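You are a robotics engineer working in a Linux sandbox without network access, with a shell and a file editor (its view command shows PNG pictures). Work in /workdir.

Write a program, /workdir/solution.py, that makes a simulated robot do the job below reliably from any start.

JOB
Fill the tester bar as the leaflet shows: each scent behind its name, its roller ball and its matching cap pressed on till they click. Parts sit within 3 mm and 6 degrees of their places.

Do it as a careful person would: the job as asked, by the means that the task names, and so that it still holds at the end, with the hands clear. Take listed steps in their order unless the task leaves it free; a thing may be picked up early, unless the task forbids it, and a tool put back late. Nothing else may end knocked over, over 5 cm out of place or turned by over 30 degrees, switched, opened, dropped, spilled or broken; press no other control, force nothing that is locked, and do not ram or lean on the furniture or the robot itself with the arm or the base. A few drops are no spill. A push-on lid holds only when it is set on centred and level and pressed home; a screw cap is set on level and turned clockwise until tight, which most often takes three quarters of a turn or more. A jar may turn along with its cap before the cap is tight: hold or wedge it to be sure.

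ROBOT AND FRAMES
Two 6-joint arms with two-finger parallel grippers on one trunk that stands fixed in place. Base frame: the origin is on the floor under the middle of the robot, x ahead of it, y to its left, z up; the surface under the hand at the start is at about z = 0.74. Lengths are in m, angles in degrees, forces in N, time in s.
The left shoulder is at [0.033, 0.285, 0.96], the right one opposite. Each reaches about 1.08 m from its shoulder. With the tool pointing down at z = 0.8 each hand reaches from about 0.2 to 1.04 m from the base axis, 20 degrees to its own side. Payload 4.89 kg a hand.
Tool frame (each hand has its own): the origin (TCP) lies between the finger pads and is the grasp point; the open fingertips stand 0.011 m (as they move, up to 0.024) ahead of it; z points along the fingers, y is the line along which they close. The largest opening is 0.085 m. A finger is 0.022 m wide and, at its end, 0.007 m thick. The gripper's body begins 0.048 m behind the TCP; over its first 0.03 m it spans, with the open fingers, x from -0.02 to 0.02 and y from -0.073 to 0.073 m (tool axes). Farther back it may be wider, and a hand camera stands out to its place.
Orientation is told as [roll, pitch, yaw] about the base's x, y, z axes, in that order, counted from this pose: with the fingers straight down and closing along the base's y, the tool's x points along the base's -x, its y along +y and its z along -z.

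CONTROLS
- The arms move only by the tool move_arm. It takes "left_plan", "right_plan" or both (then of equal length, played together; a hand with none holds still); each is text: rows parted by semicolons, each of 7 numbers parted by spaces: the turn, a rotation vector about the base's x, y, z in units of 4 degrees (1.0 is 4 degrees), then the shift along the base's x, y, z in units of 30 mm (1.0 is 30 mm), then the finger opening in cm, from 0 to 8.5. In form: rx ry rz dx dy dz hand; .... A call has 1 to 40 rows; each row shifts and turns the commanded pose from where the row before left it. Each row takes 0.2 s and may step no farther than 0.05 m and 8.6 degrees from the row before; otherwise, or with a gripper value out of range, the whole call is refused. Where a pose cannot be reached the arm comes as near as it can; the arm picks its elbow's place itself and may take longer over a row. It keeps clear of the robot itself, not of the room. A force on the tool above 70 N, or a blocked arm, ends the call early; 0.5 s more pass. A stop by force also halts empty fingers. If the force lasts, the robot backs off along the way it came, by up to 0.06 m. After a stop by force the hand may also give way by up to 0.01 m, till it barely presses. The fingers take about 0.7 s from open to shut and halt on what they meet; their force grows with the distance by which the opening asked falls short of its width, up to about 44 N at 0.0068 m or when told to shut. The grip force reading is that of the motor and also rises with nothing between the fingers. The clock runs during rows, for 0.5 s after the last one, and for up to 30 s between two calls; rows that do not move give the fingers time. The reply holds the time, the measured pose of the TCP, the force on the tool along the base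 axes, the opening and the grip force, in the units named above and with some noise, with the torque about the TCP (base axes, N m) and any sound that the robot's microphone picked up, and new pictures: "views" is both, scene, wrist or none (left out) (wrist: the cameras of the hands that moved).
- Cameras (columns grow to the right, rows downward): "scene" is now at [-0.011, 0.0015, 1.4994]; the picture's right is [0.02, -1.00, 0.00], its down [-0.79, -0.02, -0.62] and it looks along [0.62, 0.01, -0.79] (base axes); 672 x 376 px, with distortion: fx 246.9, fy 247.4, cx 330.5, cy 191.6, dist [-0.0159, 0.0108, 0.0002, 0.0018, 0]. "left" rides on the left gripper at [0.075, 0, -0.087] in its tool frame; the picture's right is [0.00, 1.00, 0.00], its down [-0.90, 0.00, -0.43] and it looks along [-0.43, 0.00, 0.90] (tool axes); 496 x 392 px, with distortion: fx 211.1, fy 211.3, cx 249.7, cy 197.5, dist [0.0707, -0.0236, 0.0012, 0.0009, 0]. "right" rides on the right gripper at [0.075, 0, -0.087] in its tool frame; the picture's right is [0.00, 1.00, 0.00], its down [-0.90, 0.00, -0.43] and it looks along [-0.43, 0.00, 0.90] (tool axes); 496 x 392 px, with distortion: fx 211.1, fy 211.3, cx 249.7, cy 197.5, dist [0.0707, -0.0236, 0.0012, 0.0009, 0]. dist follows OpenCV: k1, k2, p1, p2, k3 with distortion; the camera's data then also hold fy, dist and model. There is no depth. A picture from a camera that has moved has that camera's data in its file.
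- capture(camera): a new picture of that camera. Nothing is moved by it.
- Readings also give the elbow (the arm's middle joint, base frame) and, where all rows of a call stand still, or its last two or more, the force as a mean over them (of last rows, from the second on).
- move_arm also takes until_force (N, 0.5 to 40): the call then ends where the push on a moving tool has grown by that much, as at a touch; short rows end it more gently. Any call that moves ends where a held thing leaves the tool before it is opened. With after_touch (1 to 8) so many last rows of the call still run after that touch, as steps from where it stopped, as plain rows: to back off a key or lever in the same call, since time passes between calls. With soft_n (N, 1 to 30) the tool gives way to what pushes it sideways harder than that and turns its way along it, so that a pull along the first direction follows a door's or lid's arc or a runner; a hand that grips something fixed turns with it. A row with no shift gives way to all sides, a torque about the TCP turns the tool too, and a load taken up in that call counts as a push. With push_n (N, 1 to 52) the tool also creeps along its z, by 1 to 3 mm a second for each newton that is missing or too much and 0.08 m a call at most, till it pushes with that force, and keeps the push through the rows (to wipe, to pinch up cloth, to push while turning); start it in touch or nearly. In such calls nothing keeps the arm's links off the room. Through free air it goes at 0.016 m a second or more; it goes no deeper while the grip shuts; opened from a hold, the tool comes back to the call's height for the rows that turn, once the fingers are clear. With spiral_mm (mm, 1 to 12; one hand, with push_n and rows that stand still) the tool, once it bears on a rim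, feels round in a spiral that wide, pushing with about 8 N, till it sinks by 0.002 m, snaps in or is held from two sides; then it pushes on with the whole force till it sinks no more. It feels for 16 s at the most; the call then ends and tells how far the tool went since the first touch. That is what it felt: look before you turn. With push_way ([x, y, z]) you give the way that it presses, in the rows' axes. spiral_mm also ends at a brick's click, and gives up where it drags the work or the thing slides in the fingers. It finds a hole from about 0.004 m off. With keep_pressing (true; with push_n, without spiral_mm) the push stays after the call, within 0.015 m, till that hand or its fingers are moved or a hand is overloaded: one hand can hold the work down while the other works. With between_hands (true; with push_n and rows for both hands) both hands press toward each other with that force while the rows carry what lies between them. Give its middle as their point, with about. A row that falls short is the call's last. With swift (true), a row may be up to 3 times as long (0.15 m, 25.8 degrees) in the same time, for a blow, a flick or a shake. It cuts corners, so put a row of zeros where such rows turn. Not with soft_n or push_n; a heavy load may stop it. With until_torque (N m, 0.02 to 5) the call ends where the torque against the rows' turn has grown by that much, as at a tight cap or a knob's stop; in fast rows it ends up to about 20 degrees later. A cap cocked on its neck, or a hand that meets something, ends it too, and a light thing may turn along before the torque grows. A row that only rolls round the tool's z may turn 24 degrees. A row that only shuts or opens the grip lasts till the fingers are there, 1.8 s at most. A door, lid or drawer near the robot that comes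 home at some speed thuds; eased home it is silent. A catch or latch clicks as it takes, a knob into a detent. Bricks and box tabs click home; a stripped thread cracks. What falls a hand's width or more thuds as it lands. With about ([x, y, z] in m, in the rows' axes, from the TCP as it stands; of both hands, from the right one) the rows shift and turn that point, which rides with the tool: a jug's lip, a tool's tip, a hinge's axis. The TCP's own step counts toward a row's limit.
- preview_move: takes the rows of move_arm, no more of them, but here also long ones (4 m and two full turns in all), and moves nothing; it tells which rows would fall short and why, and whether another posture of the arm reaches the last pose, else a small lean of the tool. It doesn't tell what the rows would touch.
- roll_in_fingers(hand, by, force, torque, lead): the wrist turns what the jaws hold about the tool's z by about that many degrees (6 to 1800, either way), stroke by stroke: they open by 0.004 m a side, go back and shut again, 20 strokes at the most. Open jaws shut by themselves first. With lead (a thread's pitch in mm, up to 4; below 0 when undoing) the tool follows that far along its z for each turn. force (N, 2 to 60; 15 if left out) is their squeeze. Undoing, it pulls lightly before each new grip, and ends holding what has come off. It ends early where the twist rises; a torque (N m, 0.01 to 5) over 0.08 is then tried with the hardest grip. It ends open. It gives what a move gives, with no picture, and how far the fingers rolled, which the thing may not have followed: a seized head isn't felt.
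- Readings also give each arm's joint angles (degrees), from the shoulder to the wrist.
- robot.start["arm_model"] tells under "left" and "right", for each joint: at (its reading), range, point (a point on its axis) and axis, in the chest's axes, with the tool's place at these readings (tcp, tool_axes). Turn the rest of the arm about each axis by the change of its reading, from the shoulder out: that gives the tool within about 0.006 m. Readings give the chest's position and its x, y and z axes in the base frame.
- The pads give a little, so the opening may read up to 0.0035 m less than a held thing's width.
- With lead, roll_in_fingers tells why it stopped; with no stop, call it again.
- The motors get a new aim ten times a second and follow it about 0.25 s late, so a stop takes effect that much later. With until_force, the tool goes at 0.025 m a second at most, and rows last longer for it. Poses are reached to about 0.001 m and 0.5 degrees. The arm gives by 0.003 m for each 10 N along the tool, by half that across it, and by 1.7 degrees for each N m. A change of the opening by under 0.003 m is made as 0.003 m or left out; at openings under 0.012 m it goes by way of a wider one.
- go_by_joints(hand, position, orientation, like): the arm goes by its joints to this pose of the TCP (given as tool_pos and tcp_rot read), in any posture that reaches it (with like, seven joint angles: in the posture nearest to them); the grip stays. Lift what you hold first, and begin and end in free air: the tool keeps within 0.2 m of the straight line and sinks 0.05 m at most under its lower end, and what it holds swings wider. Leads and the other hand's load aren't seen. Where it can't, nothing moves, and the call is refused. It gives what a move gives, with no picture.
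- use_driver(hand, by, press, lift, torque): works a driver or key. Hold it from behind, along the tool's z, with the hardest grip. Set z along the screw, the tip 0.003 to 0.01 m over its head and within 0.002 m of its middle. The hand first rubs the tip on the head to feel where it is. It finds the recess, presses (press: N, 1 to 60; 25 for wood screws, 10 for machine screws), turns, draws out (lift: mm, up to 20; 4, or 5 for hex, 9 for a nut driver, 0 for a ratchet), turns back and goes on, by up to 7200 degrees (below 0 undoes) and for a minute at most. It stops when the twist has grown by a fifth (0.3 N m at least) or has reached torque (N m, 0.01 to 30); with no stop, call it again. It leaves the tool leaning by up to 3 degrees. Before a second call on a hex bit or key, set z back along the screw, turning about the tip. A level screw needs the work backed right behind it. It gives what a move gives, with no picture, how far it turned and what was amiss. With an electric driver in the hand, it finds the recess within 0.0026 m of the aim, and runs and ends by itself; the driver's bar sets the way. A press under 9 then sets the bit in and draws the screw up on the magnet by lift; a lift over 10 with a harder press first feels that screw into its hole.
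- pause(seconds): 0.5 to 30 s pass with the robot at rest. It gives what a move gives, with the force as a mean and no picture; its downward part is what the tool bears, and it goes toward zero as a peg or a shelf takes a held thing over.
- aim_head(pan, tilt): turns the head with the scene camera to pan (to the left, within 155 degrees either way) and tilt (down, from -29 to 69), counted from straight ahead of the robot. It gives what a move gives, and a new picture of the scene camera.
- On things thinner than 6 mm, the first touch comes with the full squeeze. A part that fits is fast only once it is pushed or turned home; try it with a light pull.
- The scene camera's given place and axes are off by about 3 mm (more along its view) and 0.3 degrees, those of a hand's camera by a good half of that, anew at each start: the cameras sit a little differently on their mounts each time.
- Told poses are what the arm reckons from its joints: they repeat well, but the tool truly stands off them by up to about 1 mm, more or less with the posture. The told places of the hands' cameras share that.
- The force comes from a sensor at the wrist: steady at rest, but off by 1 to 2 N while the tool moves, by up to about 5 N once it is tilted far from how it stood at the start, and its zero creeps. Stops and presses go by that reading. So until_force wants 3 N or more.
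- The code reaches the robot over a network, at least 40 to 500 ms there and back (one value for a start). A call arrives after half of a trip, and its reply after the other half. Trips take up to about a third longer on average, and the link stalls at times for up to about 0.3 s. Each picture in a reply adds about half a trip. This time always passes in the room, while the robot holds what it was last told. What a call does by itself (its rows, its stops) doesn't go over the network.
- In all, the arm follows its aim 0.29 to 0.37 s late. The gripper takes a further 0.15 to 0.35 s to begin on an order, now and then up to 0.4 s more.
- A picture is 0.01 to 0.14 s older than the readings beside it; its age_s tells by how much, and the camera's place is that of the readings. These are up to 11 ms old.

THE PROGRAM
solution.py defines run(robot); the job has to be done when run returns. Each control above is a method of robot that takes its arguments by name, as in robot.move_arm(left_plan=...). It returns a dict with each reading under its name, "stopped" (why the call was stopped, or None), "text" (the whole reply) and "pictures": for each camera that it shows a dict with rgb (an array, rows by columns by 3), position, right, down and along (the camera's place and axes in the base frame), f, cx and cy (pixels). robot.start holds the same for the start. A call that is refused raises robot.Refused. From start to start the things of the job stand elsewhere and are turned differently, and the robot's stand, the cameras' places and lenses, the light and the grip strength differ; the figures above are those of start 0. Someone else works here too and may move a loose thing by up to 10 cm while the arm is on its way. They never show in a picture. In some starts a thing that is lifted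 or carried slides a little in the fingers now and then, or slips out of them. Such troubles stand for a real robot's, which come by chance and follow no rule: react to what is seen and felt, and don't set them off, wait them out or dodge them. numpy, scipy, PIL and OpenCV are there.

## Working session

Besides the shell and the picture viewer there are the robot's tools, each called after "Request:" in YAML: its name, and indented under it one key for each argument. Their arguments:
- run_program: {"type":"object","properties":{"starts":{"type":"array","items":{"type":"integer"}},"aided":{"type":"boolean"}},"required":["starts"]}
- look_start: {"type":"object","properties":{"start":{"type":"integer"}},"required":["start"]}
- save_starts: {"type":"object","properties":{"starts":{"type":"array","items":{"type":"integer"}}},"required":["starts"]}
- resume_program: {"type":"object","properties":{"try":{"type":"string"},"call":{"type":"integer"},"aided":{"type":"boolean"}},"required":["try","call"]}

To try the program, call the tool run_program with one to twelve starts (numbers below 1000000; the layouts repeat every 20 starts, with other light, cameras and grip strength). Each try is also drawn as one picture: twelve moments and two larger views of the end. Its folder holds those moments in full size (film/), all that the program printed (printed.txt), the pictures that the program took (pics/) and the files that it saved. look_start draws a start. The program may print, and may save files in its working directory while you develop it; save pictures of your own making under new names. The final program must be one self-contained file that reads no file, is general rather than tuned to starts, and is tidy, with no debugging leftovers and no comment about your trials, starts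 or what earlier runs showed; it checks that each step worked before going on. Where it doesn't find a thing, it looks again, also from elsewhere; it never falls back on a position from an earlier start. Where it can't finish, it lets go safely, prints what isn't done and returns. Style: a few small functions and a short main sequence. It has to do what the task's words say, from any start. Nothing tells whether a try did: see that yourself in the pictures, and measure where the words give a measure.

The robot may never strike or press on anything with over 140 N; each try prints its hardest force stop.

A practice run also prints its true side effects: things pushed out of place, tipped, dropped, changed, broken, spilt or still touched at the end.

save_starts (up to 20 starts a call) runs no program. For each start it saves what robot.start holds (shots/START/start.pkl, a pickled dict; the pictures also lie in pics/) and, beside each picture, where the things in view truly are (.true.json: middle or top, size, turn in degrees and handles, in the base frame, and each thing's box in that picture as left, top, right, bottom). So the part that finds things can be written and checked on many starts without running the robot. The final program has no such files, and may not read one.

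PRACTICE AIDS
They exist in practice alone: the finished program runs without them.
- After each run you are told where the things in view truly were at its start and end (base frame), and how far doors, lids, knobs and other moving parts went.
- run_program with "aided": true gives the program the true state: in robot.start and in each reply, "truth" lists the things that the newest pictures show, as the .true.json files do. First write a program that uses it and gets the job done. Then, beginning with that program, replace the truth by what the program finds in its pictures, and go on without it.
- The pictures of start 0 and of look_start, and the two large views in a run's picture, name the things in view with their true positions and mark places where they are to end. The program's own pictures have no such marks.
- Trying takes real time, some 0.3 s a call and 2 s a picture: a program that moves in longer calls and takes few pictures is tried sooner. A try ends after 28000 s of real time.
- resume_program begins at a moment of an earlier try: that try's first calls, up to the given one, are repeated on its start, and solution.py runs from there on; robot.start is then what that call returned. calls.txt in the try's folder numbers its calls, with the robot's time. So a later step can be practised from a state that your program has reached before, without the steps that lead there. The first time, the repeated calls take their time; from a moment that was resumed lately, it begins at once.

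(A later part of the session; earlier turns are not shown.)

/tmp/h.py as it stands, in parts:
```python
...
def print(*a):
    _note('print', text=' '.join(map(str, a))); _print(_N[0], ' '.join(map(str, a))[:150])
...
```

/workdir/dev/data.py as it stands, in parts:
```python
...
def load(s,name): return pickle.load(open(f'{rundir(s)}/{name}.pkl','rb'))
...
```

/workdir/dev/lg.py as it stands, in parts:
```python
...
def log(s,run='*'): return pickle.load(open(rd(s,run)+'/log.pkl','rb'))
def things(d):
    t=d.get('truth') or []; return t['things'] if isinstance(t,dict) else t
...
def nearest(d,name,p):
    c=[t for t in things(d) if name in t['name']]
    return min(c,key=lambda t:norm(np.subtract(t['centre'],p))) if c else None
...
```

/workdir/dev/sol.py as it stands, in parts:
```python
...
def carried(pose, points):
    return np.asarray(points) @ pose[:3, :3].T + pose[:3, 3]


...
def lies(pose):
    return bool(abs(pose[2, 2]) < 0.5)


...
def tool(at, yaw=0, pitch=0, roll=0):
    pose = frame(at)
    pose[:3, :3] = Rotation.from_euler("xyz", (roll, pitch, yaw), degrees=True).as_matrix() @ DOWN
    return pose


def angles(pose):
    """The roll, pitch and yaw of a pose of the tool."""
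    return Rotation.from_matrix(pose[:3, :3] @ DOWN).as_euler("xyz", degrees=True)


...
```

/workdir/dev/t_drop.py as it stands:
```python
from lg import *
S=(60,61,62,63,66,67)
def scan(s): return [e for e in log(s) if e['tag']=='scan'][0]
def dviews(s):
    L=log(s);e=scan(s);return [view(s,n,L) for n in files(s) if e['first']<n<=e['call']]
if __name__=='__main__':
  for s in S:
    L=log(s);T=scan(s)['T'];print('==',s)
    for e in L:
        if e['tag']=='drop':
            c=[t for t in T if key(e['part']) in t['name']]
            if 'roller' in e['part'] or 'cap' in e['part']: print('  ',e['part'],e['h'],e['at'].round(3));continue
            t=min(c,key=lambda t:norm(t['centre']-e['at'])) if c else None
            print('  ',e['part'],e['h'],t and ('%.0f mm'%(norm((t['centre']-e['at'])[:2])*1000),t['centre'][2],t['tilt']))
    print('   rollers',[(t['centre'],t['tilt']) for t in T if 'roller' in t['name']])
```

```bash
cd /workdir/dev; cat hook.py; cat e9.py; cat lg.py; cat t_ev.py; ls ../runs | tail -20; python3 t_ev.py 98
```

```text
# ---- dev hook
import pickle as _pk, functools as _ft, time as _time
_LOG, _N = [], [0]
def _note(tag, **k):
    _LOG.append(dict(tag=tag, call=_N[0], **k))
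class _Spy:
    def __init__(s, r): s.r, s.start, s.Refused = r, r.start, r.Refused
    def __getattr__(s, name):
        def call(**k):
            d = getattr(s.r, name)(**k); _N[0] += 1
            _note('call', name=name, args={a: b for a, b in k.items() if 'plan' not in a}, side='left' if 'left_plan' in k or k.get('camera') == 'left' else 'right',
                  d={a: b for a, b in d.items() if a not in ('pictures', 'text', 'arm_model')})
            return d
        return call
def _wrap(owner, name, after):
    f = owner[name] if isinstance(owner, dict) else getattr(owner, name)
    def g(*a, **k):
        t = _time.process_time(); n = _N[0]
        try: r = f(*a, **k)
        except Setback:
            if name == 'insert': _note(name, first=n, cpu=0, **after(False, *a, **k))
            raise
        _note(name, first=n, cpu=_time.process_time() - t, **after(r, *a, **k)); return r
    owner.__setitem__(name, g) if isinstance(owner, dict) else setattr(owner, name, g)
_G = globals()
_wrap(Bench, 'calibrate', lambda r, b, arm: dict(side=arm.side, mount=arm.mount, bar=b.bar))
_wrap(Bench, 'survey', lambda r, b: dict(bar=b.bar, clutter=np.float32(b.clutter), parts={p.name: p.pose for p in b.parts if not p.done}))
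_wrap(Bench, 'sight_bar', lambda r, b, v: dict(ok=r, bar=b.bar))
_wrap(_G, 'refit', lambda r, v, p: dict(ok=r, part=p.name, pose=p.pose, n=len(v)))
_wrap(_G, 'plan', lambda r, b, p, *a: dict(part=p.name, side=r[0].side, grasp=p.pose @ r[1].pose, release=r[2] @ r[1].pose, width=r[1].width,
      gaps=[min(clearance(q, pose, r[1].opening) for q in b.obstacles(p)) for pose in (p.pose @ r[1].pose, r[2] @ r[1].pose)]))
_wrap(_G, 'pick', lambda r, a, p, g: dict(part=p.name, held=r))
_wrap(_G, 'insert', lambda r, a, p, h, g: dict(part=p.name, ok=r is None, goal=g, pose=a.pose @ h))
_wrap(_G, 'press', lambda r, a, p, c: dict(part=p.name, push=a.push))
_wrap(_G, 'right_way_round', lambda r, v, p: dict(part=p.name, pose=r, n=len(v)))
_wrap(_G, 'fit_in', lambda r, b, p: dict(part=p.name))
_print, _run = print, run
def print(*a):
    _note('print', text=' '.join(map(str, a))); _print(_N[0], ' '.join(map(str, a))[:150])
def run(robot):
    try:
        _note('start', d={a: b for a, b in robot.start.items() if a not in ('pictures', 'text', 'arm_model')})
        _run(_Spy(robot))
    finally:
        _pk.dump(_LOG, open('log.pkl', 'wb'))
_carry, _DROP = carry, {}
def carry(arm, part, pose):
    if not _DROP:
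        rng = np.random.default_rng(int(arm.robot.start['left_tool_pos'][0] * 1e4)); S = list(SCENTS)
        for n in [f'{rng.choice(S)} bottle', f'{S[0]} roller ball', f'{S[rng.integers(3, 6)]} roller ball', 'blotter cup']:
            _DROP[n] = rng.uniform(.03, .08) if 'cup' in n else rng.uniform(.06, .15)
    h = _DROP.get(part.name)
    if h:
        _DROP[part.name] = 0
        arm.move(shifted(arm.pose, UP * h)); arm.let_go(); arm.move(raised(arm.pose))
        raise Setback('let go on purpose')
    _carry(arm, part, pose)
import pickle,glob,json,sys,cv2,numpy as np
from sol import *
np.set_printoptions(suppress=True,linewidth=200,precision=4)
def rd(s,run='*'): return sorted(glob.glob(f'/workdir/runs/{run}_start{s}'))[-1]
def log(s,run='*'): return pickle.load(open(rd(s,run)+'/log.pkl','rb'))
def things(d):
    t=d.get('truth') or []; return t['things'] if isinstance(t,dict) else t
import functools
@functools.cache
def files(s,run='*'):
    F=sorted((f for f in glob.glob(f'{rd(s,run)}/pics/*.json') if '/000_' not in f),key=lambda f:int(f.split('/')[-1].split('_')[0]))
    return dict(zip([e['call'] for e in log(s,run) if e['tag']=='call' and e['name']=='capture'],F))
def montage(items,cols=3,k=1.0,out='/tmp/a.png'):
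    ims=[]
    for s,n in items:
        im=cv2.resize(pic(s,n)['rgb'][::-1,::-1,::-1].copy(),None,fx=k,fy=k,interpolation=cv2.INTER_AREA);cv2.putText(im,f'{s}:{n}',(5,18),0,.6,(0,255,255),2);ims.append(im)
    while len(ims)%cols: ims.append(ims[0]*0)
    cv2.imwrite(out,np.vstack([np.hstack(ims[i:i+cols]) for i in range(0,len(ims),cols)]))
def pic(s,n,run='*'):
    f=files(s,run)[n];p=json.load(open(f));p['rgb']=cv2.imread(f[:-4]+'png')[...,::-1];p['side']=f.split('_')[-1][:-5];p['file']=f[:-4]+'png';return p
def mounts(L): return {e['side']:e['mount'] for e in L if e['tag']=='calibrate'}
def view(s,n,L,run='*'):
    p=pic(s,n,run);return View(p,mounts(L)[p['side']])
def calls(L): return {e['call']:e for e in L if e['tag']=='call'}
def nearest(d,name,p):
    c=[t for t in things(d) if name in t['name']]
    return min(c,key=lambda t:norm(np.subtract(t['centre'],p))) if c else None
def key(name): return 'roller' if 'roller' in name else 'cap' if 'cap' in name else name.split()[0]+' tester' if 'bottle' in name else name
def show(s,a,b,name=None,run='*'):
    for e in log(s,run):
        if a<=e['call']<=b:
            if e['tag']=='call':
                d=e['d'];sd=e['side'];o=f"{e['call']} {e['name'][:3]} {sd[0]}"
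                if sd+'_tool_pos' in d:
                    p=d[sd+'_tool_pos'];o+=f" t{d['time_s']:.0f} {p} {d[sd+'_tcp_rot']} F{d[sd+'_ft_force']} w{d[sd+'_gripper_width']}"
                    if 'until_force' in e['args']: o+=' uf%g'%e['args']['until_force']
                    if d['stopped']: o+=' TOUCH' if 'as much as' in d['stopped'] else ' STOP '+d['stopped'][:150]
                    if d.get('heard'): o+=' HEARD '+str(d['heard'])
                    t=name and nearest(d,name,p)
                    if t: o+=f" | {t['centre']} y{t['yaw']:.0f} t{t['tilt']}"
                print(o)
            else: print('   *',e['tag'],{k:(v[:3,3].round(4).tolist()+(angles(v).round().tolist() if k in('grasp','release') else v[:3,2].round(2).tolist()) if getattr(v,'shape',0)==(4,4) else np.round(v,4).tolist() if k in('gaps','shade') else v) for k,v in e.items() if k not in('tag','call','cpu','clutter','parts','d','mount','first')})
if __name__=='__main__':
    a=sys.argv;show(int(a[1]),int(a[2]),int(a[3]),a[4] if len(a)>4 else None)
from lg import *
s=int(sys.argv[1]);L=log(s);C=calls(L)
for i,e in enumerate(L):
    if e['tag']=='print' and 'purpose' not in e['text'] and 'Not done' not in e['text']:
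        name=e['text'].split(':')[0];P=[x for x in L[:i] if x['tag'] in('plan','survey')][-1];R=[x for x in L[:i] if x['tag']=='refit'][-1];c=C[e['call']];sd=c['side'];d=c['d']
        pos=P['grasp'][:3,3] if P['tag']=='plan' else P['parts'].get(name) if P['parts'].get(name) is None else P['parts'][name][:3,3]
        t=pos is not None and nearest(d,key(name),pos)
        print(e['call'],e['text'][:50],'|',P['tag'],None if pos is None else pos.round(3),(angles(P['grasp']).round(),np.round(P['gaps'],3),P['width']) if P['tag']=='plan' else '','|',R['pose'][:3,3].round(3),'L' if lies(R['pose']) else 'S',R['n'],'| tcp',d.get(sd+'_tool_pos'),'| true',t and (t['centre'],t['tilt']))
011_start57
012_start60
012_start61
012_start62
012_start63
012_start66
012_start67
013_start70
013_start71
013_start74
013_start75
013_start76
013_start78
014_start75
014_start79
014_start86
014_start87
014_start91
014_start96
014_start98
282 honey bottle: it is not where it was | plan [0.882 0.008 0.768] (array([   0.,   15., -110.]), array([0.012, 0.1  ]), 0.02) | [ 0.874 -0.014  0.751] L 2 | tcp None | true ([0.816, -0.068, 0.75], 90)
354 honey bottle: no hand can get at it | survey [ 0.801 -0.082  0.751]  | [ 0.874 -0.014  0.751] L 2 | tcp None | true ([0.816, -0.068, 0.75], 90)
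429 honey bottle: no hand can get at it | survey [ 0.8   -0.083  0.751]  | [ 0.874 -0.014  0.751] L 2 | tcp None | true ([0.816, -0.068, 0.75], 90)
707 lagoon roller ball: stopped in row 3 (right hand): | plan [ 0.68  -0.404  0.779] (array([  0.,   0., -60.]), array([0.02 , 0.025]), 0.013) | [ 0.679 -0.403  0.746] S 2 | tcp [0.6785, -0.404, 0.8642] | true ([0.678, -0.404, 0.757], 2)
784 honey roller ball: it is not to be seen | survey None  | [ 0.679 -0.403  0.746] S 2 | tcp None | true False
925 honey roller ball: it did not click | plan [ 0.684 -0.356  0.782] (array([ 0., 24.,  0.]), array([-0.002,  0.025]), 0.013) | [ 0.675 -0.356  0.746] S 2 | tcp [0.5976, -0.1971, 0.8395] | true ([0.602, -0.182, 0.781], 90)
1032 peony roller ball: the fingers did not get it | plan [0.379 0.016 0.765] (array([ 0., 50., 96.]), array([0.099, 0.148]), 0.013) | [ 0.38  -0.01   0.747] L 2 | tcp [0.3814, 0.0177, 0.7649] | true ([0.591, -0.111, 0.82], 0)
1107 honey roller ball: it is not to be seen | survey None  | [ 0.38  -0.01   0.747] L 2 | tcp None | true False
1182 peony roller ball: no hand can get at it | survey [0.786 0.223 0.747]  | [ 0.38  -0.01   0.747] L 2 | tcp None | true ([0.583, -0.023, 0.82], 0)
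1255 honey roller ball: it is not to be seen | survey None  | [ 0.38  -0.01   0.747] L 2 | tcp None | true False
1455 honey roller ball: it is not to be seen | survey None  | [0.379 0.012 0.746] L 2 | tcp None | true False
1524 honey roller ball: it is not to be seen | survey None  | [0.379 0.012 0.746] L 2 | tcp None | true False
1691 peony cap: stopped in row 5 (right hand): the held | plan [0.382 0.018 0.766] (array([ 0., 50., 91.]), array([0.09 , 0.143]), 0.0216) | [ 0.383 -0.016  0.751] L 2 | tcp [0.3654, -0.0001, 0.8026] | true ([0.379, -0.002, 0.756], 0)
1806 fern cap: stopped in row 5 (left hand): the held t | plan [ 0.459 -0.097  0.766] (array([ -0.,  50., -88.]), array([0.025, 0.03 ]), 0.0216) | [ 0.458 -0.064  0.751] L 2 | tcp [0.4452, -0.0798, 0.8031] | true ([0.497, -0.098, 0.751], 91)
1915 lilac cap: stopped in row 5 (right hand): the held | plan [0.448 0.106 0.766] (array([-0., 50., 93.]), array([0.036, 0.032]), 0.0216) | [0.448 0.073 0.751] L 2 | tcp [0.4366, 0.0904, 0.8032] | true ([0.523, 0.096, 0.76], 159)
2077 lilac cap: it did not go in | plan [0.537 0.095 0.78 ] (array([ 0.,  0., 30.]), array([0.008, 0.021]), 0.0216) | [0.537 0.094 0.741] S 2 | tcp [0.5918, -0.1115, 0.8782] | true ([0.58, 0.021, 0.822], 0)
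2278 lilac cap: it did not go in | plan [0.534 0.095 0.779] (array([0., 0., 0.]), array([0.012, 0.022]), 0.0216) | [0.533 0.094 0.74 ] S 2 | tcp [0.5916, -0.1123, 0.8785] | true ([0.58, 0.021, 0.822], 0)
2362 lilac cap: no hand can get at it | survey [0.809 0.242 0.752]  | [0.533 0.094 0.74 ] S 2 | tcp None | true None
2499 lilac cap: it did not go in | plan [0.534 0.095 0.779] (array([ 0.,  0., 30.]), array([0.009, 0.022]), 0.0216) | [0.533 0.094 0.74 ] S 2 | tcp [0.5914, -0.1114, 0.8773] | true ([0.58, 0.021, 0.822], 0)
2588 lilac cap: it is not where it was | plan [0.801 0.416 0.768] (array([ -0., -15.,  -9.]), array([-0.004,  0.1  ]), 0.0216) | [0.793 0.419 0.751] L 2 | tcp None | true ([0.533, 0.095, 0.756], 180)
```

```bash
cd /workdir/dev; python3 lg.py 98 1668 1695 cap | cut -c1-330; echo; python3 lg.py 98 1800 1808 cap | cut -c1-330; echo;  python3 lg.py 98 1908 1917 cap | cut -c1-330
```

```text
1668 mov r t2461 [0.3805, 0.0006, 0.7956] [0.1, 0.0, 0.3] F[0.1, -0.4, -1.1] w0.0317 | [0.38, 0.001, 0.781] y-27 t90
1669 mov r t2465 [0.3811, 0.0005, 0.7659] [0.1, 0.1, 0.3] F[-0.6, -0.1, 0.9] w0.0319 uf5 TOUCH | [0.381, 0.001, 0.751] y-16 t90
1670 mov r t2466 [0.3811, 0.0005, 0.7659] [0.1, 0.1, 0.3] F[0.1, -0.3, -0.9] w0.0451 | [0.383, 0.001, 0.751] y0 t90
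1671 mov r t2468 [0.3808, 0.0002, 0.9548] [0.1, 0.1, 0.3] F[-0.1, -0.2, -1.2] w0.0451 | [0.383, 0.001, 0.751] y0 t90
1672 mov r t2471 [0.3798, -0.0758, 0.9549] [0.1, -0.4, 89.7] F[-0.1, 0.3, -1.2] w0.0852 | [0.383, 0.001, 0.751] y0 t90
1673 mov r t2473 [0.38, -0.0747, 0.881] [0.2, 0.2, 90.1] F[-0.3, -0.5, -1.2] w0.0852 | [0.383, 0.001, 0.751] y0 t90
1674 cap r
1675 mov r t2474 [0.3797, -0.0748, 0.9549] [0.1, 0.1, 90.1] F[-0.3, -0.2, -1.5] w0.0852 | [0.383, 0.001, 0.751] y0 t90
1676 mov r t2480 [0.3797, 0.0751, 0.9547] [-0.2, 0.0, -90.1] F[-0.1, -0.4, -1.5] w0.0852 | [0.383, 0.001, 0.751] y0 t90
1677 mov r t2481 [0.3801, 0.075, 0.8807] [0.2, 0.3, -90.0] F[-0.1, 0.0, -1.0] w0.0852 | [0.383, 0.001, 0.751] y0 t90
1678 cap r
   * refit {'ok': np.True_, 'part': 'peony cap', 'pose': [0.3827, -0.0153, 0.7508, -0.02, 1.0, 0.0], 'n': 2}
   * right_way_round {'part': 'peony cap', 'pose': [0.3827, -0.0153, 0.7508, -0.02, 1.0, 0.0], 'n': 2}
   * plan {'part': 'peony cap', 'side': 'right', 'grasp': [0.3822, 0.0178, 0.766, 0.0, 50.0, 91.0], 'release': [0.3648, 0.0, 0.7731, 0.0, -40.0, -0.0], 'width': 0.0216, 'gaps': [0.0897, 0.143]}
1679 mov r t2482 [0.3797, 0.0746, 0.955] [0.2, 0.3, -90.0] F[-0.3, -0.2, -1.3] w0.0852 | [0.383, 0.001, 0.751] y0 t90
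1680 mov r t2489 [0.3835, 0.0169, 0.955] [-0.1, 49.7, 91.0] F[0.3, -0.5, -5.5] w0.0852 | [0.383, 0.001, 0.751] y0 t90
1681 mov r t2490 [0.3814, 0.0183, 0.9553] [-0.1, 50.2, 91.0] F[0.5, -0.8, -5.3] w0.0852 | [0.383, 0.001, 0.751] y0 t90
1682 cap r
   * refit {'ok': np.True_, 'part': 'peony cap', 'pose': [0.3818, -0.0162, 0.7508, -0.03, 1.0, 0.0], 'n': 1}
1683 mov r t2492 [0.3812, 0.0161, 0.9544] [0.1, 50.3, 91.5] F[0.4, -0.9, -5.3] w0.0353 | [0.383, 0.001, 0.751] y0 t90
1684 mov r t2494 [0.3807, 0.0168, 0.8211] [0.0, 50.0, 91.9] F[0.1, -0.9, -4.6] w0.0353 | [0.383, 0.001, 0.751] y0 t90
1685 cap r
   * refit {'ok': np.True_, 'part': 'peony cap', 'pose': [0.3825, -0.016, 0.7508, -0.01, 1.0, 0.0], 'n': 2}
1686 mov r t2495 [0.3826, 0.0175, 0.8112] [0.0, 49.8, 90.3] F[0.3, -0.9, -5.3] w0.0353 | [0.383, 0.001, 0.751] y0 t90
1687 mov r t2498 [0.3823, 0.0175, 0.765] [0.0, 49.8, 90.3] F[0.1, -1.0, -5.1] w0.0353 uf8 | [0.383, 0.001, 0.751] y0 t90
1688 mov r t2500 [0.3823, 0.0176, 0.765] [0.0, 49.8, 90.3] F[0.3, -0.9, -5.1] w0.0211 | [0.382, 0.001, 0.751] y1 t90
   * pick {'part': 'peony cap', 'held': [0.0108, -0.0, 0.0348, -0.64, 0.0, -0.77]}
1689 mov r t2502 [0.3817, 0.0172, 0.9961] [0.0, 49.8, 90.3] F[0.3, -0.6, -5.3] w0.0211 | [0.382, 0.0, 0.982] y1 t90
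1690 mov r t2507 [0.3662, 0.0015, 0.9957] [-0.4, -40.3, 0.5] F[1.4, -0.7, -2.2] w0.0211 | [0.381, 0.001, 0.979] y-169 t0
1691 mov r t2509 [0.3654, -0.0001, 0.8026] [-0.2, -40.0, 0.2] F[0.6, -1.0, -2.6] w0.0 STOP stopped in row 5 (right hand): the held thing left the tool; the commanded pose is now the measured one | [0.379, -0.002, 0.756] y-180 t0
   * print {'text': 'peony cap: stopped in row 5 (right hand): the held thing left the tool; the commanded pose is now the measured one'}
1692 mov r t2511 [0.3652, -0.0006, 0.9549] [-0.2, -39.9, 0.2] F[1.2, -0.9, -2.7] w0.0 | [0.379, -0.002, 0.756] y-180 t0
1693 mov r t2514 [0.7662, -0.0392, 1.0002] [0.3, 0.1, -0.1] F[-0.3, 0.1, -1.2] w0.0847 | [0.584, -0.023, 0.822] y-159 t0
1694 cap r
1695 mov r t2515 [0.7957, -0.0123, 0.9995] [-0.3, 0.0, -0.1] F[-0.2, -0.1, -1.3] w0.0847 | [0.707, 0.02, 0.751] y30 t90

1800 cap l
   * refit {'ok': np.True_, 'part': 'fern cap', 'pose': [0.4584, -0.0636, 0.7508, 0.0, -1.0, -0.0], 'n': 2}
1801 mov l t2659 [0.4587, -0.0973, 0.8109] [-0.1, 49.7, -90.0] F[-0.8, 1.2, 0.4] w0.0353 | [0.457, -0.081, 0.751] y-180 t90
1802 mov l t2663 [0.4583, -0.0964, 0.7662] [-0.1, 49.7, -90.0] F[-0.9, 1.3, -0.1] w0.0353 uf8 | [0.457, -0.081, 0.751] y-180 t90
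1803 mov l t2664 [0.4584, -0.0965, 0.7663] [-0.1, 49.7, -90.0] F[-0.8, 1.3, 0.2] w0.0211 | [0.458, -0.081, 0.751] y180 t90
   * pick {'part': 'fern cap', 'held': [0.0095, 0.0, 0.035, -0.64, -0.0, -0.77]}
1804 mov l t2666 [0.4579, -0.0965, 0.9953] [-0.2, 49.7, -90.1] F[-0.8, 1.5, -0.4] w0.0211 | [0.458, -0.081, 0.98] y180 t90
1805 mov l t2672 [0.4447, -0.0811, 0.9956] [-0.2, -39.8, 0.2] F[-0.6, 0.0, -0.2] w0.0211 | [0.459, -0.081, 0.979] y-168 t0
1806 mov l t2673 [0.4452, -0.0798, 0.8031] [-0.3, -40.1, 0.3] F[-0.5, 0.7, 0.1] w0.0 STOP stopped in row 5 (left hand): the held thing left the tool; the commanded pose is now the measured one HEARD thud | [0.497, -0.098, 0.751] y-83 t91
   * print {'text': 'fern cap: stopped in row 5 (left hand): the held thing left the tool; the commanded pose is now the measured one'}
1807 mov l t2675 [0.445, -0.0795, 0.9554] [-0.3, -40.0, 0.2] F[-0.6, 0.6, -0.4] w0.0 | [0.584, -0.023, 0.822] y-159 t0
1808 mov l t2677 [0.3816, 0.1898, 1.0002] [-0.1, -0.2, -0.1] F[0.1, -0.1, -0.3] w0.0852 | [0.379, -0.002, 0.756] y-180 t0

1908 mov r t2813 [0.4495, 0.1052, 0.8212] [-0.3, 50.0, 86.0] F[-0.3, -0.5, -5.0] w0.0353 | [0.449, 0.09, 0.751] y-180 t90
1909 cap r
   * refit {'ok': np.True_, 'part': 'lilac cap', 'pose': [0.4481, 0.0726, 0.7508, 0.01, 1.0, 0.0], 'n': 2}
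1910 mov r t2814 [0.4482, 0.1051, 0.8116] [0.5, 50.0, 89.9] F[-0.3, -0.6, -4.8] w0.0353 | [0.449, 0.09, 0.751] y-180 t90
1911 mov r t2818 [0.4486, 0.1054, 0.7651] [0.4, 49.9, 89.9] F[-0.5, -0.5, -4.4] w0.0353 uf8 | [0.449, 0.09, 0.751] y-180 t90
1912 mov r t2819 [0.4486, 0.1054, 0.7651] [0.4, 49.9, 89.9] F[-0.2, -0.5, -4.3] w0.0211 | [0.448, 0.089, 0.751] y-180 t90
   * pick {'part': 'lilac cap', 'held': [0.0102, 0.0, 0.0343, -0.64, -0.0, -0.77]}
1913 mov r t2821 [0.4483, 0.1051, 0.9955] [0.5, 49.9, 89.9] F[-0.4, -0.3, -5.5] w0.0211 | [0.448, 0.089, 0.981] y-180 t90
1914 mov r t2826 [0.4365, 0.0896, 0.995] [0.1, -40.1, -0.2] F[0.8, -0.7, -1.9] w0.0211 | [0.451, 0.09, 0.979] y168 t0
1915 mov r t2828 [0.4366, 0.0904, 0.8032] [0.0, -39.9, 0.3] F[0.6, -0.7, -1.7] w0.0 STOP stopped in row 5 (right hand): the held thing left the tool; the commanded pose is now the measured one | [0.523, 0.096, 0.76] y18 t159
   * print {'text': 'lilac cap: stopped in row 5 (right hand): the held thing left the tool; the commanded pose is now the measured one'}
1916 mov r t2830 [0.4366, 0.09, 0.9547] [-0.1, -39.8, 0.3] F[0.9, -0.9, -2.1] w0.0 | [0.536, 0.094, 0.756] y16 t180
1917 mov r t2832 [0.3506, -0.1459, 1.0006] [0.2, -0.2, -0.2] F[-1.0, 0.0, -0.9] w0.0852 | [0.379, -0.002, 0.756] y-180 t0
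```

```bash
cd /workdir/dev; cat > t_slip.py <<'EOF'
from lg import *
import os
for r in sorted(glob.glob('/workdir/runs/*_start*')):
    if not os.path.exists(r+'/log.pkl'): continue
    try: L=pickle.load(open(r+'/log.pkl','rb'))
    except Exception as e: continue
    if not (isinstance(L,list) and L and isinstance(L[0],dict) and 'tag' in L[0]): continue
    n50=0;ev=[];prev=None;part=None;tp=0
    for e in L:
        if e['tag']=='plan':
            part=e['part']
            if abs(angles(e['grasp'])[1])>45: n50+=1
        if e['tag']=='pick' and prev: tp=prev['d']['time_s']
        if e['tag']=='call' and 'stopped' in e['d'] and e['side']+'_tool_pos' in e['d']:
            d=e['d'];s=e['side']
            if d['stopped'] and 'left the tool' in d['stopped']:
                ev.append((e['call'],part,d['stopped'][:17],prev['d'][s+'_tool_pos'],d[s+'_tool_pos'],d[s+'_tcp_rot'],round(d['time_s']-tp,1)))
            prev=e
    gf=[e['d'][e['side']+'_grip_force'] for e in L if e['tag']=='call' and e['side']+'_grip_force' in e['d']]
    print(r.split('/')[-1],n50,'gf',max(gf) if gf else None)
    for x in ev: print('    ',x)
EOF
python3 t_slip.py 2>&1 | cut -c1-220
```

```text
009_start40 3 gf 39.5
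009_start41 1 gf 36.6
009_start42 1 gf 33.5
009_start43 2 gf 39.6
009_start44 2 gf 42.6
009_start45 3 gf 40.6
011_start48 1 gf 39.6
     (246, 'rose roller ball', 'stopped in row 5 ', [0.5144, -0.2681, 0.7784], [0.5139, -0.2678, 0.9543], [0.2, -0.3, -45.0], 1.9)
011_start49 1 gf 44.7
011_start50 2 gf 41.7
011_start52 1 gf 30.5
011_start53 0 gf 42.0
011_start54 2 gf 33.6
     (564, 'blotter cup', 'stopped in row 4 ', [0.5918, -0.3033, 0.7951], [0.5912, -0.3031, 0.953], [0.3, -0.3, -0.2], 1.9)
011_start55 1 gf 38.4
011_start57 1 gf 34.6
012_start60 0 gf 38.5
012_start61 0 gf 32.5
012_start62 0 gf 32.7
012_start63 0 gf 41.1
012_start66 0 gf 34.3
012_start67 0 gf 36.3
013_start70 3 gf 39.5
013_start71 3 gf 30.8
013_start74 2 gf 38.6
013_start75 0 gf 0.2
013_start76 2 gf 34.4
013_start78 3 gf 30.5
     (877, 'lagoon roller ball', 'stopped in row 5 ', [0.6764, -0.3564, 0.7804], [0.6763, -0.3564, 0.9551], [-0.4, -0.1, 0.3], 1.9)
014_start75 1 gf 30.6
014_start79 2 gf 34.4
014_start86 2 gf 35.6
014_start87 4 gf 38.6
014_start91 1 gf 42.8
014_start96 5 gf 41.4
014_start98 7 gf 43.7
     (707, 'lagoon roller ball', 'stopped in row 3 ', [0.6784, -0.4038, 0.7801], [0.6785, -0.404, 0.8642], [0.0, 0.0, -59.6], 1.4)
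     (1691, 'peony cap', 'stopped in row 5 ', [0.3662, 0.0015, 0.9957], [0.3654, -0.0001, 0.8026], [-0.2, -40.0, 0.2], 9.3)
     (1806, 'fern cap', 'stopped in row 5 ', [0.4447, -0.0811, 0.9956], [0.4452, -0.0798, 0.8031], [-0.3, -40.1, 0.3], 9.1)
     (1915, 'lilac cap', 'stopped in row 5 ', [0.4365, 0.0896, 0.995], [0.4366, 0.0904, 0.8032], [0.0, -39.9, 0.3], 9.2)
```

```bash
cd /workdir/dev; cat > t_su.py <<'EOF'
from lg import *
import os
for r in sorted(glob.glob('/workdir/runs/01[134]_start*'))+sorted(glob.glob('/workdir/runs/009_start*')):
    L=pickle.load(open(r+'/log.pkl','rb'))
    for i,e in enumerate(L):
        if e['tag']=='plan' and abs(angles(e['grasp'])[1])>45 and 'cap' in e['part']:
            j=next((k for k in range(i+1,len(L)) if L[k]['tag'] in('pick','print')),None)
            if L[j]['tag']!='pick': continue
            cs=[x for x in L[j-1:j+8] if x['tag']=='call'][:6]
            s=e['side'];o=[]
            for c in cs:
                d=c['d']
                if s+'_tool_pos' not in d: break
                P=tool(d[s+'_tool_pos'],*d[s+'_tcp_rot'][::-1]);t=nearest(d,'cap',P[:3,3])
                o.append(f"w{d[s+'_gripper_width']*1000:.1f}/{d[s+'_grip_force']:.0f}"+(str((carried(inv(P),t['centre'])*1000).round().astype(int)[[0,2]]) if t else ''))
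            print(r.split('/')[-1],e['part'],s[0],(L[j]['held'][[0,2],3]*1000).round(1),angles(e['release']).round()[1:],' '.join(o))
EOF
python3 t_su.py 2>&1 | cut -c1-220
```

```text
Traceback (most recent call last):
  File "/workdir/dev/t_su.py", line 4, in <module>
    L=pickle.load(open(r+'/log.pkl','rb'))
                  ~~~~^^^^^^^^^^^^^^^^^^^
FileNotFoundError: [Errno 2] No such file or directory: '/workdir/runs/011_start46/log.pkl'
```

```bash
cd /workdir/dev; sed -i "s#    L=pickle.load#    if not os.path.exists(r+'/log.pkl'): continue\n    L=pickle.load#" t_su.py; python3 t_su.py 2>&1 | cut -c1-220
```

```text
011_start48 fern cap r [10.4 35.5] [-40.   0.] w21.3/38[-1 22] w21.3/38[-1 23] w21.3/38[ 0 22] w21.3/39[ 0 22] w21.3/39[ 0 22] w34.3/0[ 0 22]
011_start49 fern cap r [11.3 35.8] [-40.   0.] w21.1/44[ 0 22] w21.1/44[ 0 23] w21.1/44[ 1 23] w21.1/44[ 1 22] w21.1/44[ 0 23] w34.6/0[ 0 23]
011_start50 lilac cap r [ 9.9 36.3] [-40.  -0.] w21.1/40[74  1] w21.1/41[-101  148] w21.1/41[-26 250] w21.1/41[-151  103] w21.1/41[-169   80] w34.0/0[-169   80]
011_start50 honey cap r [10.2 36.6] [-40.  -0.] w21.1/41[ 36 -44] w21.1/41[-139  103] w21.1/40[-28 249] w21.1/41[-150  103] w21.1/41[-170   79] w34.0/0[-170   79]
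011_start52 fern cap r [10.6 36.3] [-40.  -0.] w21.2/30[-1 22] w21.2/30[-1 23] w21.2/30[-1 24] w21.2/30[-1 23] w21.2/30[-1 24] w34.5/0[-1 24]
011_start54 peony cap l [ 9.3 36.4] [-40.   0.] w21.2/33[ 0 25] w21.2/33[ 0 25] w21.2/33[ 0 25] w21.2/33[ 0 24] w21.2/32[ 0 25] w34.4/0[ 0 25]
011_start54 honey cap l [ 9.9 35.5] [-40.   0.] w21.2/33[  3 -82] w21.2/33[-173   65] w21.2/33[-35 256] w21.2/33[-159  108] w21.2/33[-177   86] w34.4/0[-177   86]
011_start55 lilac cap r [10.9 36.2] [-40.   0.] w21.1/38[ 28 -54] w21.1/38[-148   94] w21.1/38[-105  313] w21.1/38[-227  166] w21.1/37[-246  144] w34.0/0[-246  144]
011_start57 fern cap r [10.3 36.5] [-40.  -0.] w21.3/34[ 0 24] w21.3/34[ 0 24] w21.3/34[ 0 24] w21.3/34[-1 24] w21.3/34[-1 24] w34.4/0[-1 24]
013_start70 lilac cap r [10.1 35.6] [-40. -75.] w21.3/39[-29 -20] w21.3/39[-283  -68] w21.3/39[260   9] w21.3/39[10 54] w21.3/39[-10  31] w34.4/0[-10  30]
013_start70 honey cap r [10.3 34.6] [-40. -75.] w21.3/39[-33 -24] w21.3/39[-286  -68] w21.3/38[261   7] w21.3/38[ 9 52] w21.3/39[-10  27] w33.9/0[-10  27]
013_start71 lagoon cap r [ 9.4 34.8] [-40.  -0.] w21.3/30[68 -5] w21.3/30[-108  142] w21.3/30[ -6 231] w21.3/30[-132   84] w21.3/30[-150   60] w34.3/0[-150   60]
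013_start74 peony cap r [10.5 34.8] [-40. -45.] w21.1/38[ 0 22] w21.1/38[ 0 22] w21.1/38[ 0 21] w21.1/38[ 0 21] w21.1/38[ 0 22] w21.1/38[ 0 22]
013_start76 fern cap r [ 8.8 35.2] [-40.  -0.] w21.2/34[-2 22] w21.2/33[-2 23] w21.2/34[-2 22] w21.2/34[-2 22] w21.2/34[-3 23] w34.4/0[-3 23]
013_start78 fern cap l [ 9.7 35.2] [-40.  45.] w21.3/30[ 0 23] w21.3/30[ 0 24] w21.3/29[-1 24] w21.3/30[-1 24] w21.3/30[-1 24] w34.5/0[-1 24]
014_start75 lilac cap r [ 9.1 35. ] [-40.   0.] w21.1/29[-2 22] w21.1/30[-2 22] w21.1/30[-2 22] w21.1/30[-2 22] w21.1/30[-2 22] w34.4/0[-2 22]
014_start79 lilac cap r [ 9.8 34.9] [-40.   0.] w21.3/34[-1 22] w21.3/33[-1 22] w21.3/33[-1 22] w21.3/34[-1 22] w21.3/34[-1 22] w34.4/0[-2 22]
014_start86 rose cap r [ 9.9 34.8] [-40.   0.] w21.1/35[ 0 22] w21.1/35[-1 23] w21.1/35[-1 22] w21.1/35[-1 23] w21.1/35[-1 23] w34.0/0[-1 23]
014_start86 fern cap r [ 9.5 35.3] [-40.  -0.] w21.1/36[-1 22] w21.1/35[-1 23] w21.1/35[-2 23] w21.1/35[-2 22] w21.1/36[-1 23] w34.4/0[-1 22]
014_start87 peony cap r [10.4 34.5] [-40.   0.] w21.2/38[-1 21] w21.2/38[-1 21] w21.2/38[-1 21] w21.2/38[-1 21] w21.2/38[-1 21] w34.0/0[-1 21]
014_start87 honey cap r [10.4 35.7] [-40.  -0.] w21.2/38[ 39 -43] w21.2/38[-136  104] w21.2/38[-66 281] w21.2/38[-189  135] w21.2/38[-209  112] w34.0/0[-209  112]
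014_start91 lagoon cap r [ 9.2 35.6] [-40.   0.] w21.3/42[-2 22] w21.3/42[-2 23] w21.3/42[-2 23] w21.3/42[-1 23] w21.3/42[-1 23] w34.0/0[-1 23]
014_start96 fern cap r [ 8.7 34.9] [-40.  -0.] w21.2/40[-2 22] w21.2/40[-2 22] w21.2/41[-2 22] w21.2/41[-2 22] w21.2/41[-2 22] w34.0/0[-2 22]
014_start96 lilac cap r [ 9.5 35.3] [-40.   0.] w21.2/41[ 17 -65] w21.2/41[-158   82] w21.2/41[-56 273] w21.2/41[-180  128] w21.2/41[-199  104] w34.0/0[-199  104]
014_start96 honey cap r [10.3 35.7] [-40.   0.] w21.2/41[ 12 -71] w21.2/41[-163   76] w21.2/40[-58 274] w21.2/40[-179  127] w21.2/41[-198  103] w34.0/0[-199  104]
014_start98 peony cap r [10.8 34.8] [-40.  -0.] w21.1/43[ 0 22] w21.1/43[ 0 22] w21.1/43[ 0 22] w0.0/34[20 44] w0.0/33[117 161] w84.7/0[182 179]
014_start98 fern cap l [ 9.5 35. ] [-40.   0.] w21.1/43[-2 22] w21.1/44[-2 22] w21.1/43[ 0 22] w0.0/34[-6 73] w0.0/34[-21 191] w85.2/0[  3 245]
014_start98 lilac cap r [10.2 34.3] [-40.  -0.] w21.1/43[ 0 22] w21.1/43[-1 22] w21.1/43[-1 22] w0.0/33[-39  89] w0.0/33[ 51 216] w85.2/0[-27 245]
014_start98 fern cap r [10.2 35.1] [-40.   0.] w21.1/43[ 0 22] w21.1/42[ 0 22] w21.1/43[-1 23] w21.1/43[ 0 22] w21.1/43[-1 23] w34.1/0[-1 23]
009_start40 peony cap l [ 9.9 36. ] [-40.   0.] w21.1/38[ 0 23] w21.1/39[-1 23] w21.1/39[ 2 24] w21.1/38[ 2 24] w21.1/39[ 1 25] w21.1/39[ 1 24]
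009_start40 fern cap r [10.2 36.2] [-40.  -0.] w21.1/39[-1 23] w21.1/39[-1 23] w21.1/39[-1 23] w21.1/39[-1 23] w21.1/39[-1 22] w21.1/39[-1 23]
009_start40 lilac cap r [10.9 35.7] [-40.   0.] w21.1/39[ 1 23] w21.1/38[ 1 23] w21.1/39[ 1 23] w21.1/39[ 1 23] w21.1/39[ 0 23] w33.9/0[ 0 23]
009_start41 peony cap l [ 9.3 36.4] [-40.  15.] w21.3/36[ 0 25] w21.3/36[ 0 26] w21.3/36[ 0 25] w21.3/36[ 0 25] w21.3/36[ 0 25] w34.6/0[ 0 25]
009_start42 fern cap l [ 9.5 36.4] [-40.  -0.] w21.3/33[ 1 25] w21.3/33[ 0 25] w21.3/33[-1 25] w21.3/33[ 0 25] w21.3/33[ 0 25] w21.3/32[ 0 25]
009_start43 fern cap r [10.7 35.2] [-40.   0.] w21.7/39[ 0 22] w21.7/39[ 0 23] w21.7/39[ 1 22] w21.7/39[ 0 22] w21.7/38[ 0 23] w21.7/38[ 0 23]
009_start43 lilac cap r [10.6 35.2] [-40.   0.] w21.3/39[ 45 -33] w21.3/39[-99  90] w21.3/38[-68 231] w21.3/39[-165  115] w21.3/39[-185   92] w35.3/0[-185   92]
009_start44 fern cap l [10.8 36. ] [-40.  -0.] w21.3/42[ 1 23] w21.3/42[ 0 23] w21.3/41[ 2 23] w21.3/41[ 1 23] w21.3/42[ 2 23] w33.9/0[ 2 23]
009_start44 lilac cap l [10.8 36. ] [-40.   0.] w21.3/42[ 1 24] w21.3/42[ 0 24] w21.3/42[ 2 24] w21.3/42[ 2 23] w21.3/42[ 2 23] w21.3/42[ 1 24]
009_start45 rose cap r [10.5 34.9] [-40.  -0.] w21.1/40[ 0 23] w21.1/40[ 0 23] w21.1/40[ 0 23] w21.1/40[ 0 23] w21.1/40[ 1 23] w21.1/40[ 0 22]
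009_start45 lilac cap l [10.1 35.8] [-40.  -0.] w21.1/40[ 0 24] w21.1/40[-1 24] w21.1/40[ 0 23] w21.1/40[ 0 24] w21.1/40[ 0 24] w35.2/0[ 0 24]
009_start45 lagoon cap l [10.8 35.1] [-40.  -0.] w21.1/40[ -4 -92] w21.1/40[-148   31] w21.1/40[-91 250] w21.1/39[-92 249] w21.1/39[-188  133] w21.1/40[-208  111]
```

```bash
cd /workdir/dev; cat t_loc.py; cat t_cl.py | head -30; cat t_near.py | head -30; python3 lg.py 98 700 708 roller | cut -c1-260;  python3 - <<'EOF'
from lg import *
L=log(98)
k=0
for i,e in enumerate(L):
    if e['tag']=='survey':
        k+=1
        c=[x for x in L[:i] if x['tag']=='call']
        T={}
        for x in c[-70:]:
            for t in things(x['d']):
                if 'roller' in t['name']: T[t['name']]=(t['centre'],t['tilt'])
        print(k,e['call'],{n:(None if p is None else (p[:3,3].round(3).tolist(),'L' if lies(p) else 'S')) for n,p in e['parts'].items() if 'roller' in n})
        if k in(5,6,7,8): print('     ',T)
EOF
```

```text
from t_white2 import *
import copy
class B0(Bench):
    def __init__(s): s.parts,s.misses=list_parts(),[]
def cases(args):
    for a in args:
        s,_,k=a.partition(':');s=int(s);L=log(s)
        if k=='d': e,W=scan(s),dviews(s);e0=[x for x in L if x['tag']=='survey'][0];todo=e0['parts'];bar=e0['bar']
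        else: e,W=sviews(s,int(k or 0));todo=e['parts'];bar=e['bar']
        yield a,L,e,W,todo,bar
if __name__=='__main__':
  for a,L,e,W,todo,bar in cases(sys.argv[1:]):
    b=B0();b.bar=bar
    for p in b.parts: p.done=p.name not in todo;p.pose=bar@frame(p.seat) if p.done else None
    t=time.time();b.locate(W);T=truth_of(L,e['first'],e['call']);o=[]
    for p in b.parts:
        if p.done: continue
        if p.pose is None: o.append(f'{p.name} NONE');continue
        m=carried(p.pose,UP*p.kind.height/2);c=[t for t in T if key(p.name) in t['name']];u=min(c,key=lambda t:norm((t['centre']-m)[:2])) if c else None
        d=norm((u['centre']-m)[:2]) if u else 9
        old=todo[p.name] if a[-1]!='d' else None
        same=old is not None and any(q is not None and norm(carried(q,UP*p.kind.height/2)-m)<.003 for n,q in todo.items() if key(n)==key(p.name))
        if d<(.004 if not p.lying else .036 if p.kind is CUP else .015) and (u['tilt']>45)==p.lying and abs(u['centre'][2]-m[2])<.004:
            if p.lying and p.kind is not CAP: o.append(f'({p.name} lying ok {d*1000:.0f})')
        elif not same or d<.02: o.append(f"{p.name} {'L' if p.lying else 'S'} {m.round(3)} ? {d*1000:.0f} {u and (u['centre'][2],u['tilt'])}")
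    print(a,'%.0fs'%(time.time()-t),' | '.join(o),flush=True)
from lg import *
from top import top
def sviews(s,k=0):
    L=log(s);e=[x for x in L if x['tag']=='survey'][k];return e,[view(s,n,L) for n in files(s) if e['first']<n<=e['call']]
if __name__=='__main__':
    s=int(sys.argv[1]);e,W=sviews(s);P=list_parts();print(len(W))
    sh=[carried(e['parts'][p.name],p.kind.shell) for p in P if e['parts'][p.name] is not None]+[carried(e['bar'],BAR_SHELL)]
    clouds=[stereo(a,b) for a,b in zip(W[::2],W[1::2])];pts=np.vstack(clouds)
    D=np.array([cKDTree(c).query(pts,distance_upper_bound=.006)[0] for c in clouds if len(c)])
    ims=[]
    for r,v in ((.004,3),(.004,4),(.003,3),(.003,4)):
        C=thinned(pts[(D<r).sum(0)>=v],.003);C=C[cKDTree(np.vstack(sh)).query(C)[0]>.01];ims.append(top(C,sh,e['bar'],k=900))
    cv2.imwrite('/tmp/a.png',np.vstack([np.hstack(ims[:2]),np.hstack(ims[2:])]))
from t_drop import *
def nears(word):
    for s in S:
        L=log(s);seen=[]
        for e in L:
            if e['tag']=='near' and word in e['t']['name'] and e['got'] and all(norm(np.subtract(e['t']['centre'],c))>.01 for c in seen):
                seen.append(e['t']['centre']);yield s,L,e
def crop(v,P,r,k):
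    x,y=v.project(np.array(P));im=cv2.getRectSubPix(np.uint8(np.clip(v.rgb*200,0,255)),(2*r,2*r),(x,y))
    return cv2.resize(im[::-1,::-1,::-1],None,fx=k,fy=k,interpolation=cv2.INTER_CUBIC)
if __name__=='__main__':
    word,r,k,n=sys.argv[1],int(sys.argv[2]),float(sys.argv[3]),int(sys.argv[4]);rows=[]
    for s,L,e in nears(word):
        g=dict(e['got']);row=[crop(view(s,g[i],L),e['t']['centre'],r,k) if i in g else np.zeros((int(2*r*k),)*2+(3,),np.uint8) for i in range(4)]
        row=np.hstack(row);cv2.putText(row,f"{s} {e['score']:.2f} z{e['t']['centre'][2]}",(3,14),0,.5,(0,0,255),1);rows.append(row)
    rows=rows[:n]
    if len(rows)%2: rows.append(rows[0]*0)
    cv2.imwrite(sys.argv[5],np.vstack([np.hstack(rows[i:i+2]) for i in range(0,len(rows),2)]))
700 cap r
   * refit {'ok': np.True_, 'part': 'lagoon roller ball', 'pose': [0.679, -0.4031, 0.7462, 0.0, 0.0, 1.0], 'n': 1}
701 mov r t1073 [0.6781, -0.4025, 0.9541] [0.1, -0.1, -60.2] F[0.1, -0.2, -0.7] w0.0257 | [0.679, -0.403, 0.757] y-86 t0
702 mov r t1074 [0.6792, -0.4029, 0.8342] [-0.2, 0.2, -60.1] F[0.3, 0.0, 0.3] w0.0257 | [0.679, -0.403, 0.757] y-86 t0
703 cap r
   * refit {'ok': np.True_, 'part': 'lagoon roller ball', 'pose': [0.679, -0.4034, 0.7462, 0.0, 0.0, 1.0], 'n': 2}
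704 mov r t1076 [0.679, -0.4041, 0.8239] [-0.2, 0.2, -59.6] F[0.2, 0.2, 0.1] w0.0257 | [0.679, -0.403, 0.757] y-86 t0
705 mov r t1079 [0.6785, -0.4039, 0.7801] [-0.2, 0.2, -59.6] F[0.4, 0.0, 0.1] w0.0257 uf8 | [0.679, -0.403, 0.757] y-86 t0
706 mov r t1080 [0.6784, -0.4038, 0.7801] [0.2, -0.1, -59.6] F[0.5, 0.1, 0.1] w0.0132 | [0.678, -0.404, 0.758] y-89 t0
   * pick {'part': 'lagoon roller ball', 'held': [0.0001, 0.0, 0.0339, 0.0, 0.0, -1.0]}
707 mov r t1082 [0.6785, -0.404, 0.8642] [0.0, 0.0, -59.6] F[0.1, 0.0, -0.5] w0.0 STOP stopped in row 3 (right hand): the held thing left the tool; the commanded pose is now the measured one | [0.678, -0.404, 0.757] y-96 t2
   * print {'text': 'lagoon roller ball: stopped in row 3 (right hand): the held thing left the tool; the commanded pose is now the measured one'}
708 mov r t1083 [0.6783, -0.4041, 0.9555] [0.1, 0.0, -59.6] F[0.0, 0.0, -0.6] w0.0 | [0.678, -0.404, 0.757] y-96 t2
1 101 {'peony roller ball': ([0.631, -0.358, 0.746], 'S'), 'rose roller ball': ([0.726, -0.401, 0.746], 'S'), 'fern roller ball': ([0.634, -0.406, 0.746], 'S'), 'lilac roller ball': ([0.723, -0.353, 0.747], 'S'), 'lagoon roller ball': ([0.677, -0.356, 0.747], 'S'), 'honey roller ball': ([0.68, -0.404, 0.747], 'S')}
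2 276 {'peony roller ball': ([0.631, -0.358, 0.746], 'S'), 'rose roller ball': ([0.723, -0.353, 0.747], 'S'), 'fern roller ball': ([0.634, -0.406, 0.746], 'S'), 'lilac roller ball': ([0.726, -0.401, 0.746], 'S'), 'lagoon roller ball': ([0.677, -0.356, 0.746], 'S'), 'honey roller ball': ([0.68, -0.404, 0.747], 'S')}
3 354 {'peony roller ball': ([0.677, -0.355, 0.747], 'S'), 'rose roller ball': ([0.631, -0.358, 0.747], 'S'), 'fern roller ball': ([0.726, -0.401, 0.746], 'S'), 'lilac roller ball': ([0.723, -0.352, 0.746], 'S'), 'lagoon roller ball': ([0.634, -0.406, 0.747], 'S'), 'honey roller ball': ([0.68, -0.404, 0.746], 'S')}
4 429 {'peony roller ball': ([0.726, -0.401, 0.747], 'S'), 'rose roller ball': ([0.631, -0.358, 0.747], 'S'), 'fern roller ball': ([0.634, -0.406, 0.747], 'S'), 'lilac roller ball': ([0.677, -0.356, 0.747], 'S'), 'lagoon roller ball': ([0.68, -0.404, 0.747], 'S'), 'honey roller ball': ([0.723, -0.353, 0.747], 'S')}
5 500 {'peony roller ball': ([0.634, -0.406, 0.747], 'S'), 'rose roller ball': ([0.677, -0.356, 0.747], 'S'), 'fern roller ball': ([0.722, -0.353, 0.747], 'S'), 'lilac roller ball': ([0.631, -0.358, 0.746], 'S'), 'lagoon roller ball': ([0.726, -0.401, 0.747], 'S'), 'honey roller ball': ([0.68, -0.404, 0.747], 'S')}
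      {'roller ball': ([0.68, -0.403, 0.757], 0)}
6 640 {'peony roller ball': ([0.663, -0.373, 0.761], 'L'), 'rose roller ball': ([0.631, -0.358, 0.746], 'S'), 'fern roller ball': ([0.726, -0.401, 0.746], 'S'), 'lilac roller ball': ([0.723, -0.353, 0.746], 'S'), 'lagoon roller ball': ([0.68, -0.404, 0.746], 'S'), 'honey roller ball': None}
      {'roller ball': ([0.68, -0.403, 0.757], 0)}
7 784 {'peony roller ball': ([0.662, -0.373, 0.761], 'L'), 'lagoon roller ball': ([0.679, -0.404, 0.746], 'S'), 'honey roller ball': None}
      {'roller ball': ([0.678, -0.404, 0.757], 2)}
8 857 {'peony roller ball': ([0.661, -0.373, 0.761], 'L'), 'lagoon roller ball': ([0.678, -0.404, 0.747], 'S'), 'honey roller ball': ([0.676, -0.356, 0.746], 'S')}
      {'roller ball': ([0.678, -0.404, 0.757], 2)}
9 998 {'peony roller ball': ([0.663, -0.371, 0.761], 'L'), 'honey roller ball': ([0.799, 0.231, 0.747], 'L')}
10 1107 {'peony roller ball': ([0.379, -0.012, 0.747], 'L'), 'honey roller ball': None}
11 1182 {'peony roller ball': ([0.786, 0.223, 0.747], 'L'), 'honey roller ball': ([0.781, 0.265, 0.747], 'L')}
12 1255 {'peony roller ball': ([0.378, -0.013, 0.747], 'L'), 'honey roller ball': None}
13 1329 {'peony roller ball': ([0.378, -0.013, 0.747], 'L'), 'honey roller ball': None}
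14 1455 {'honey roller ball': None}
15 1524 {'honey roller ball': None}
16 1601 {'honey roller ball': None}
17 1772 {'honey roller ball': None}
18 1881 {'honey roller ball': ([0.796, 0.329, 0.746], 'S')}
19 1990 {'honey roller ball': None}
20 2160 {'honey roller ball': None}
21 2362 {'honey roller ball': None}
22 2439 {'honey roller ball': None}
23 2582 {'honey roller ball': None}
24 2670 {'honey roller ball': None}
25 2758 {'honey roller ball': ([0.781, 0.233, 0.747], 'L')}
```

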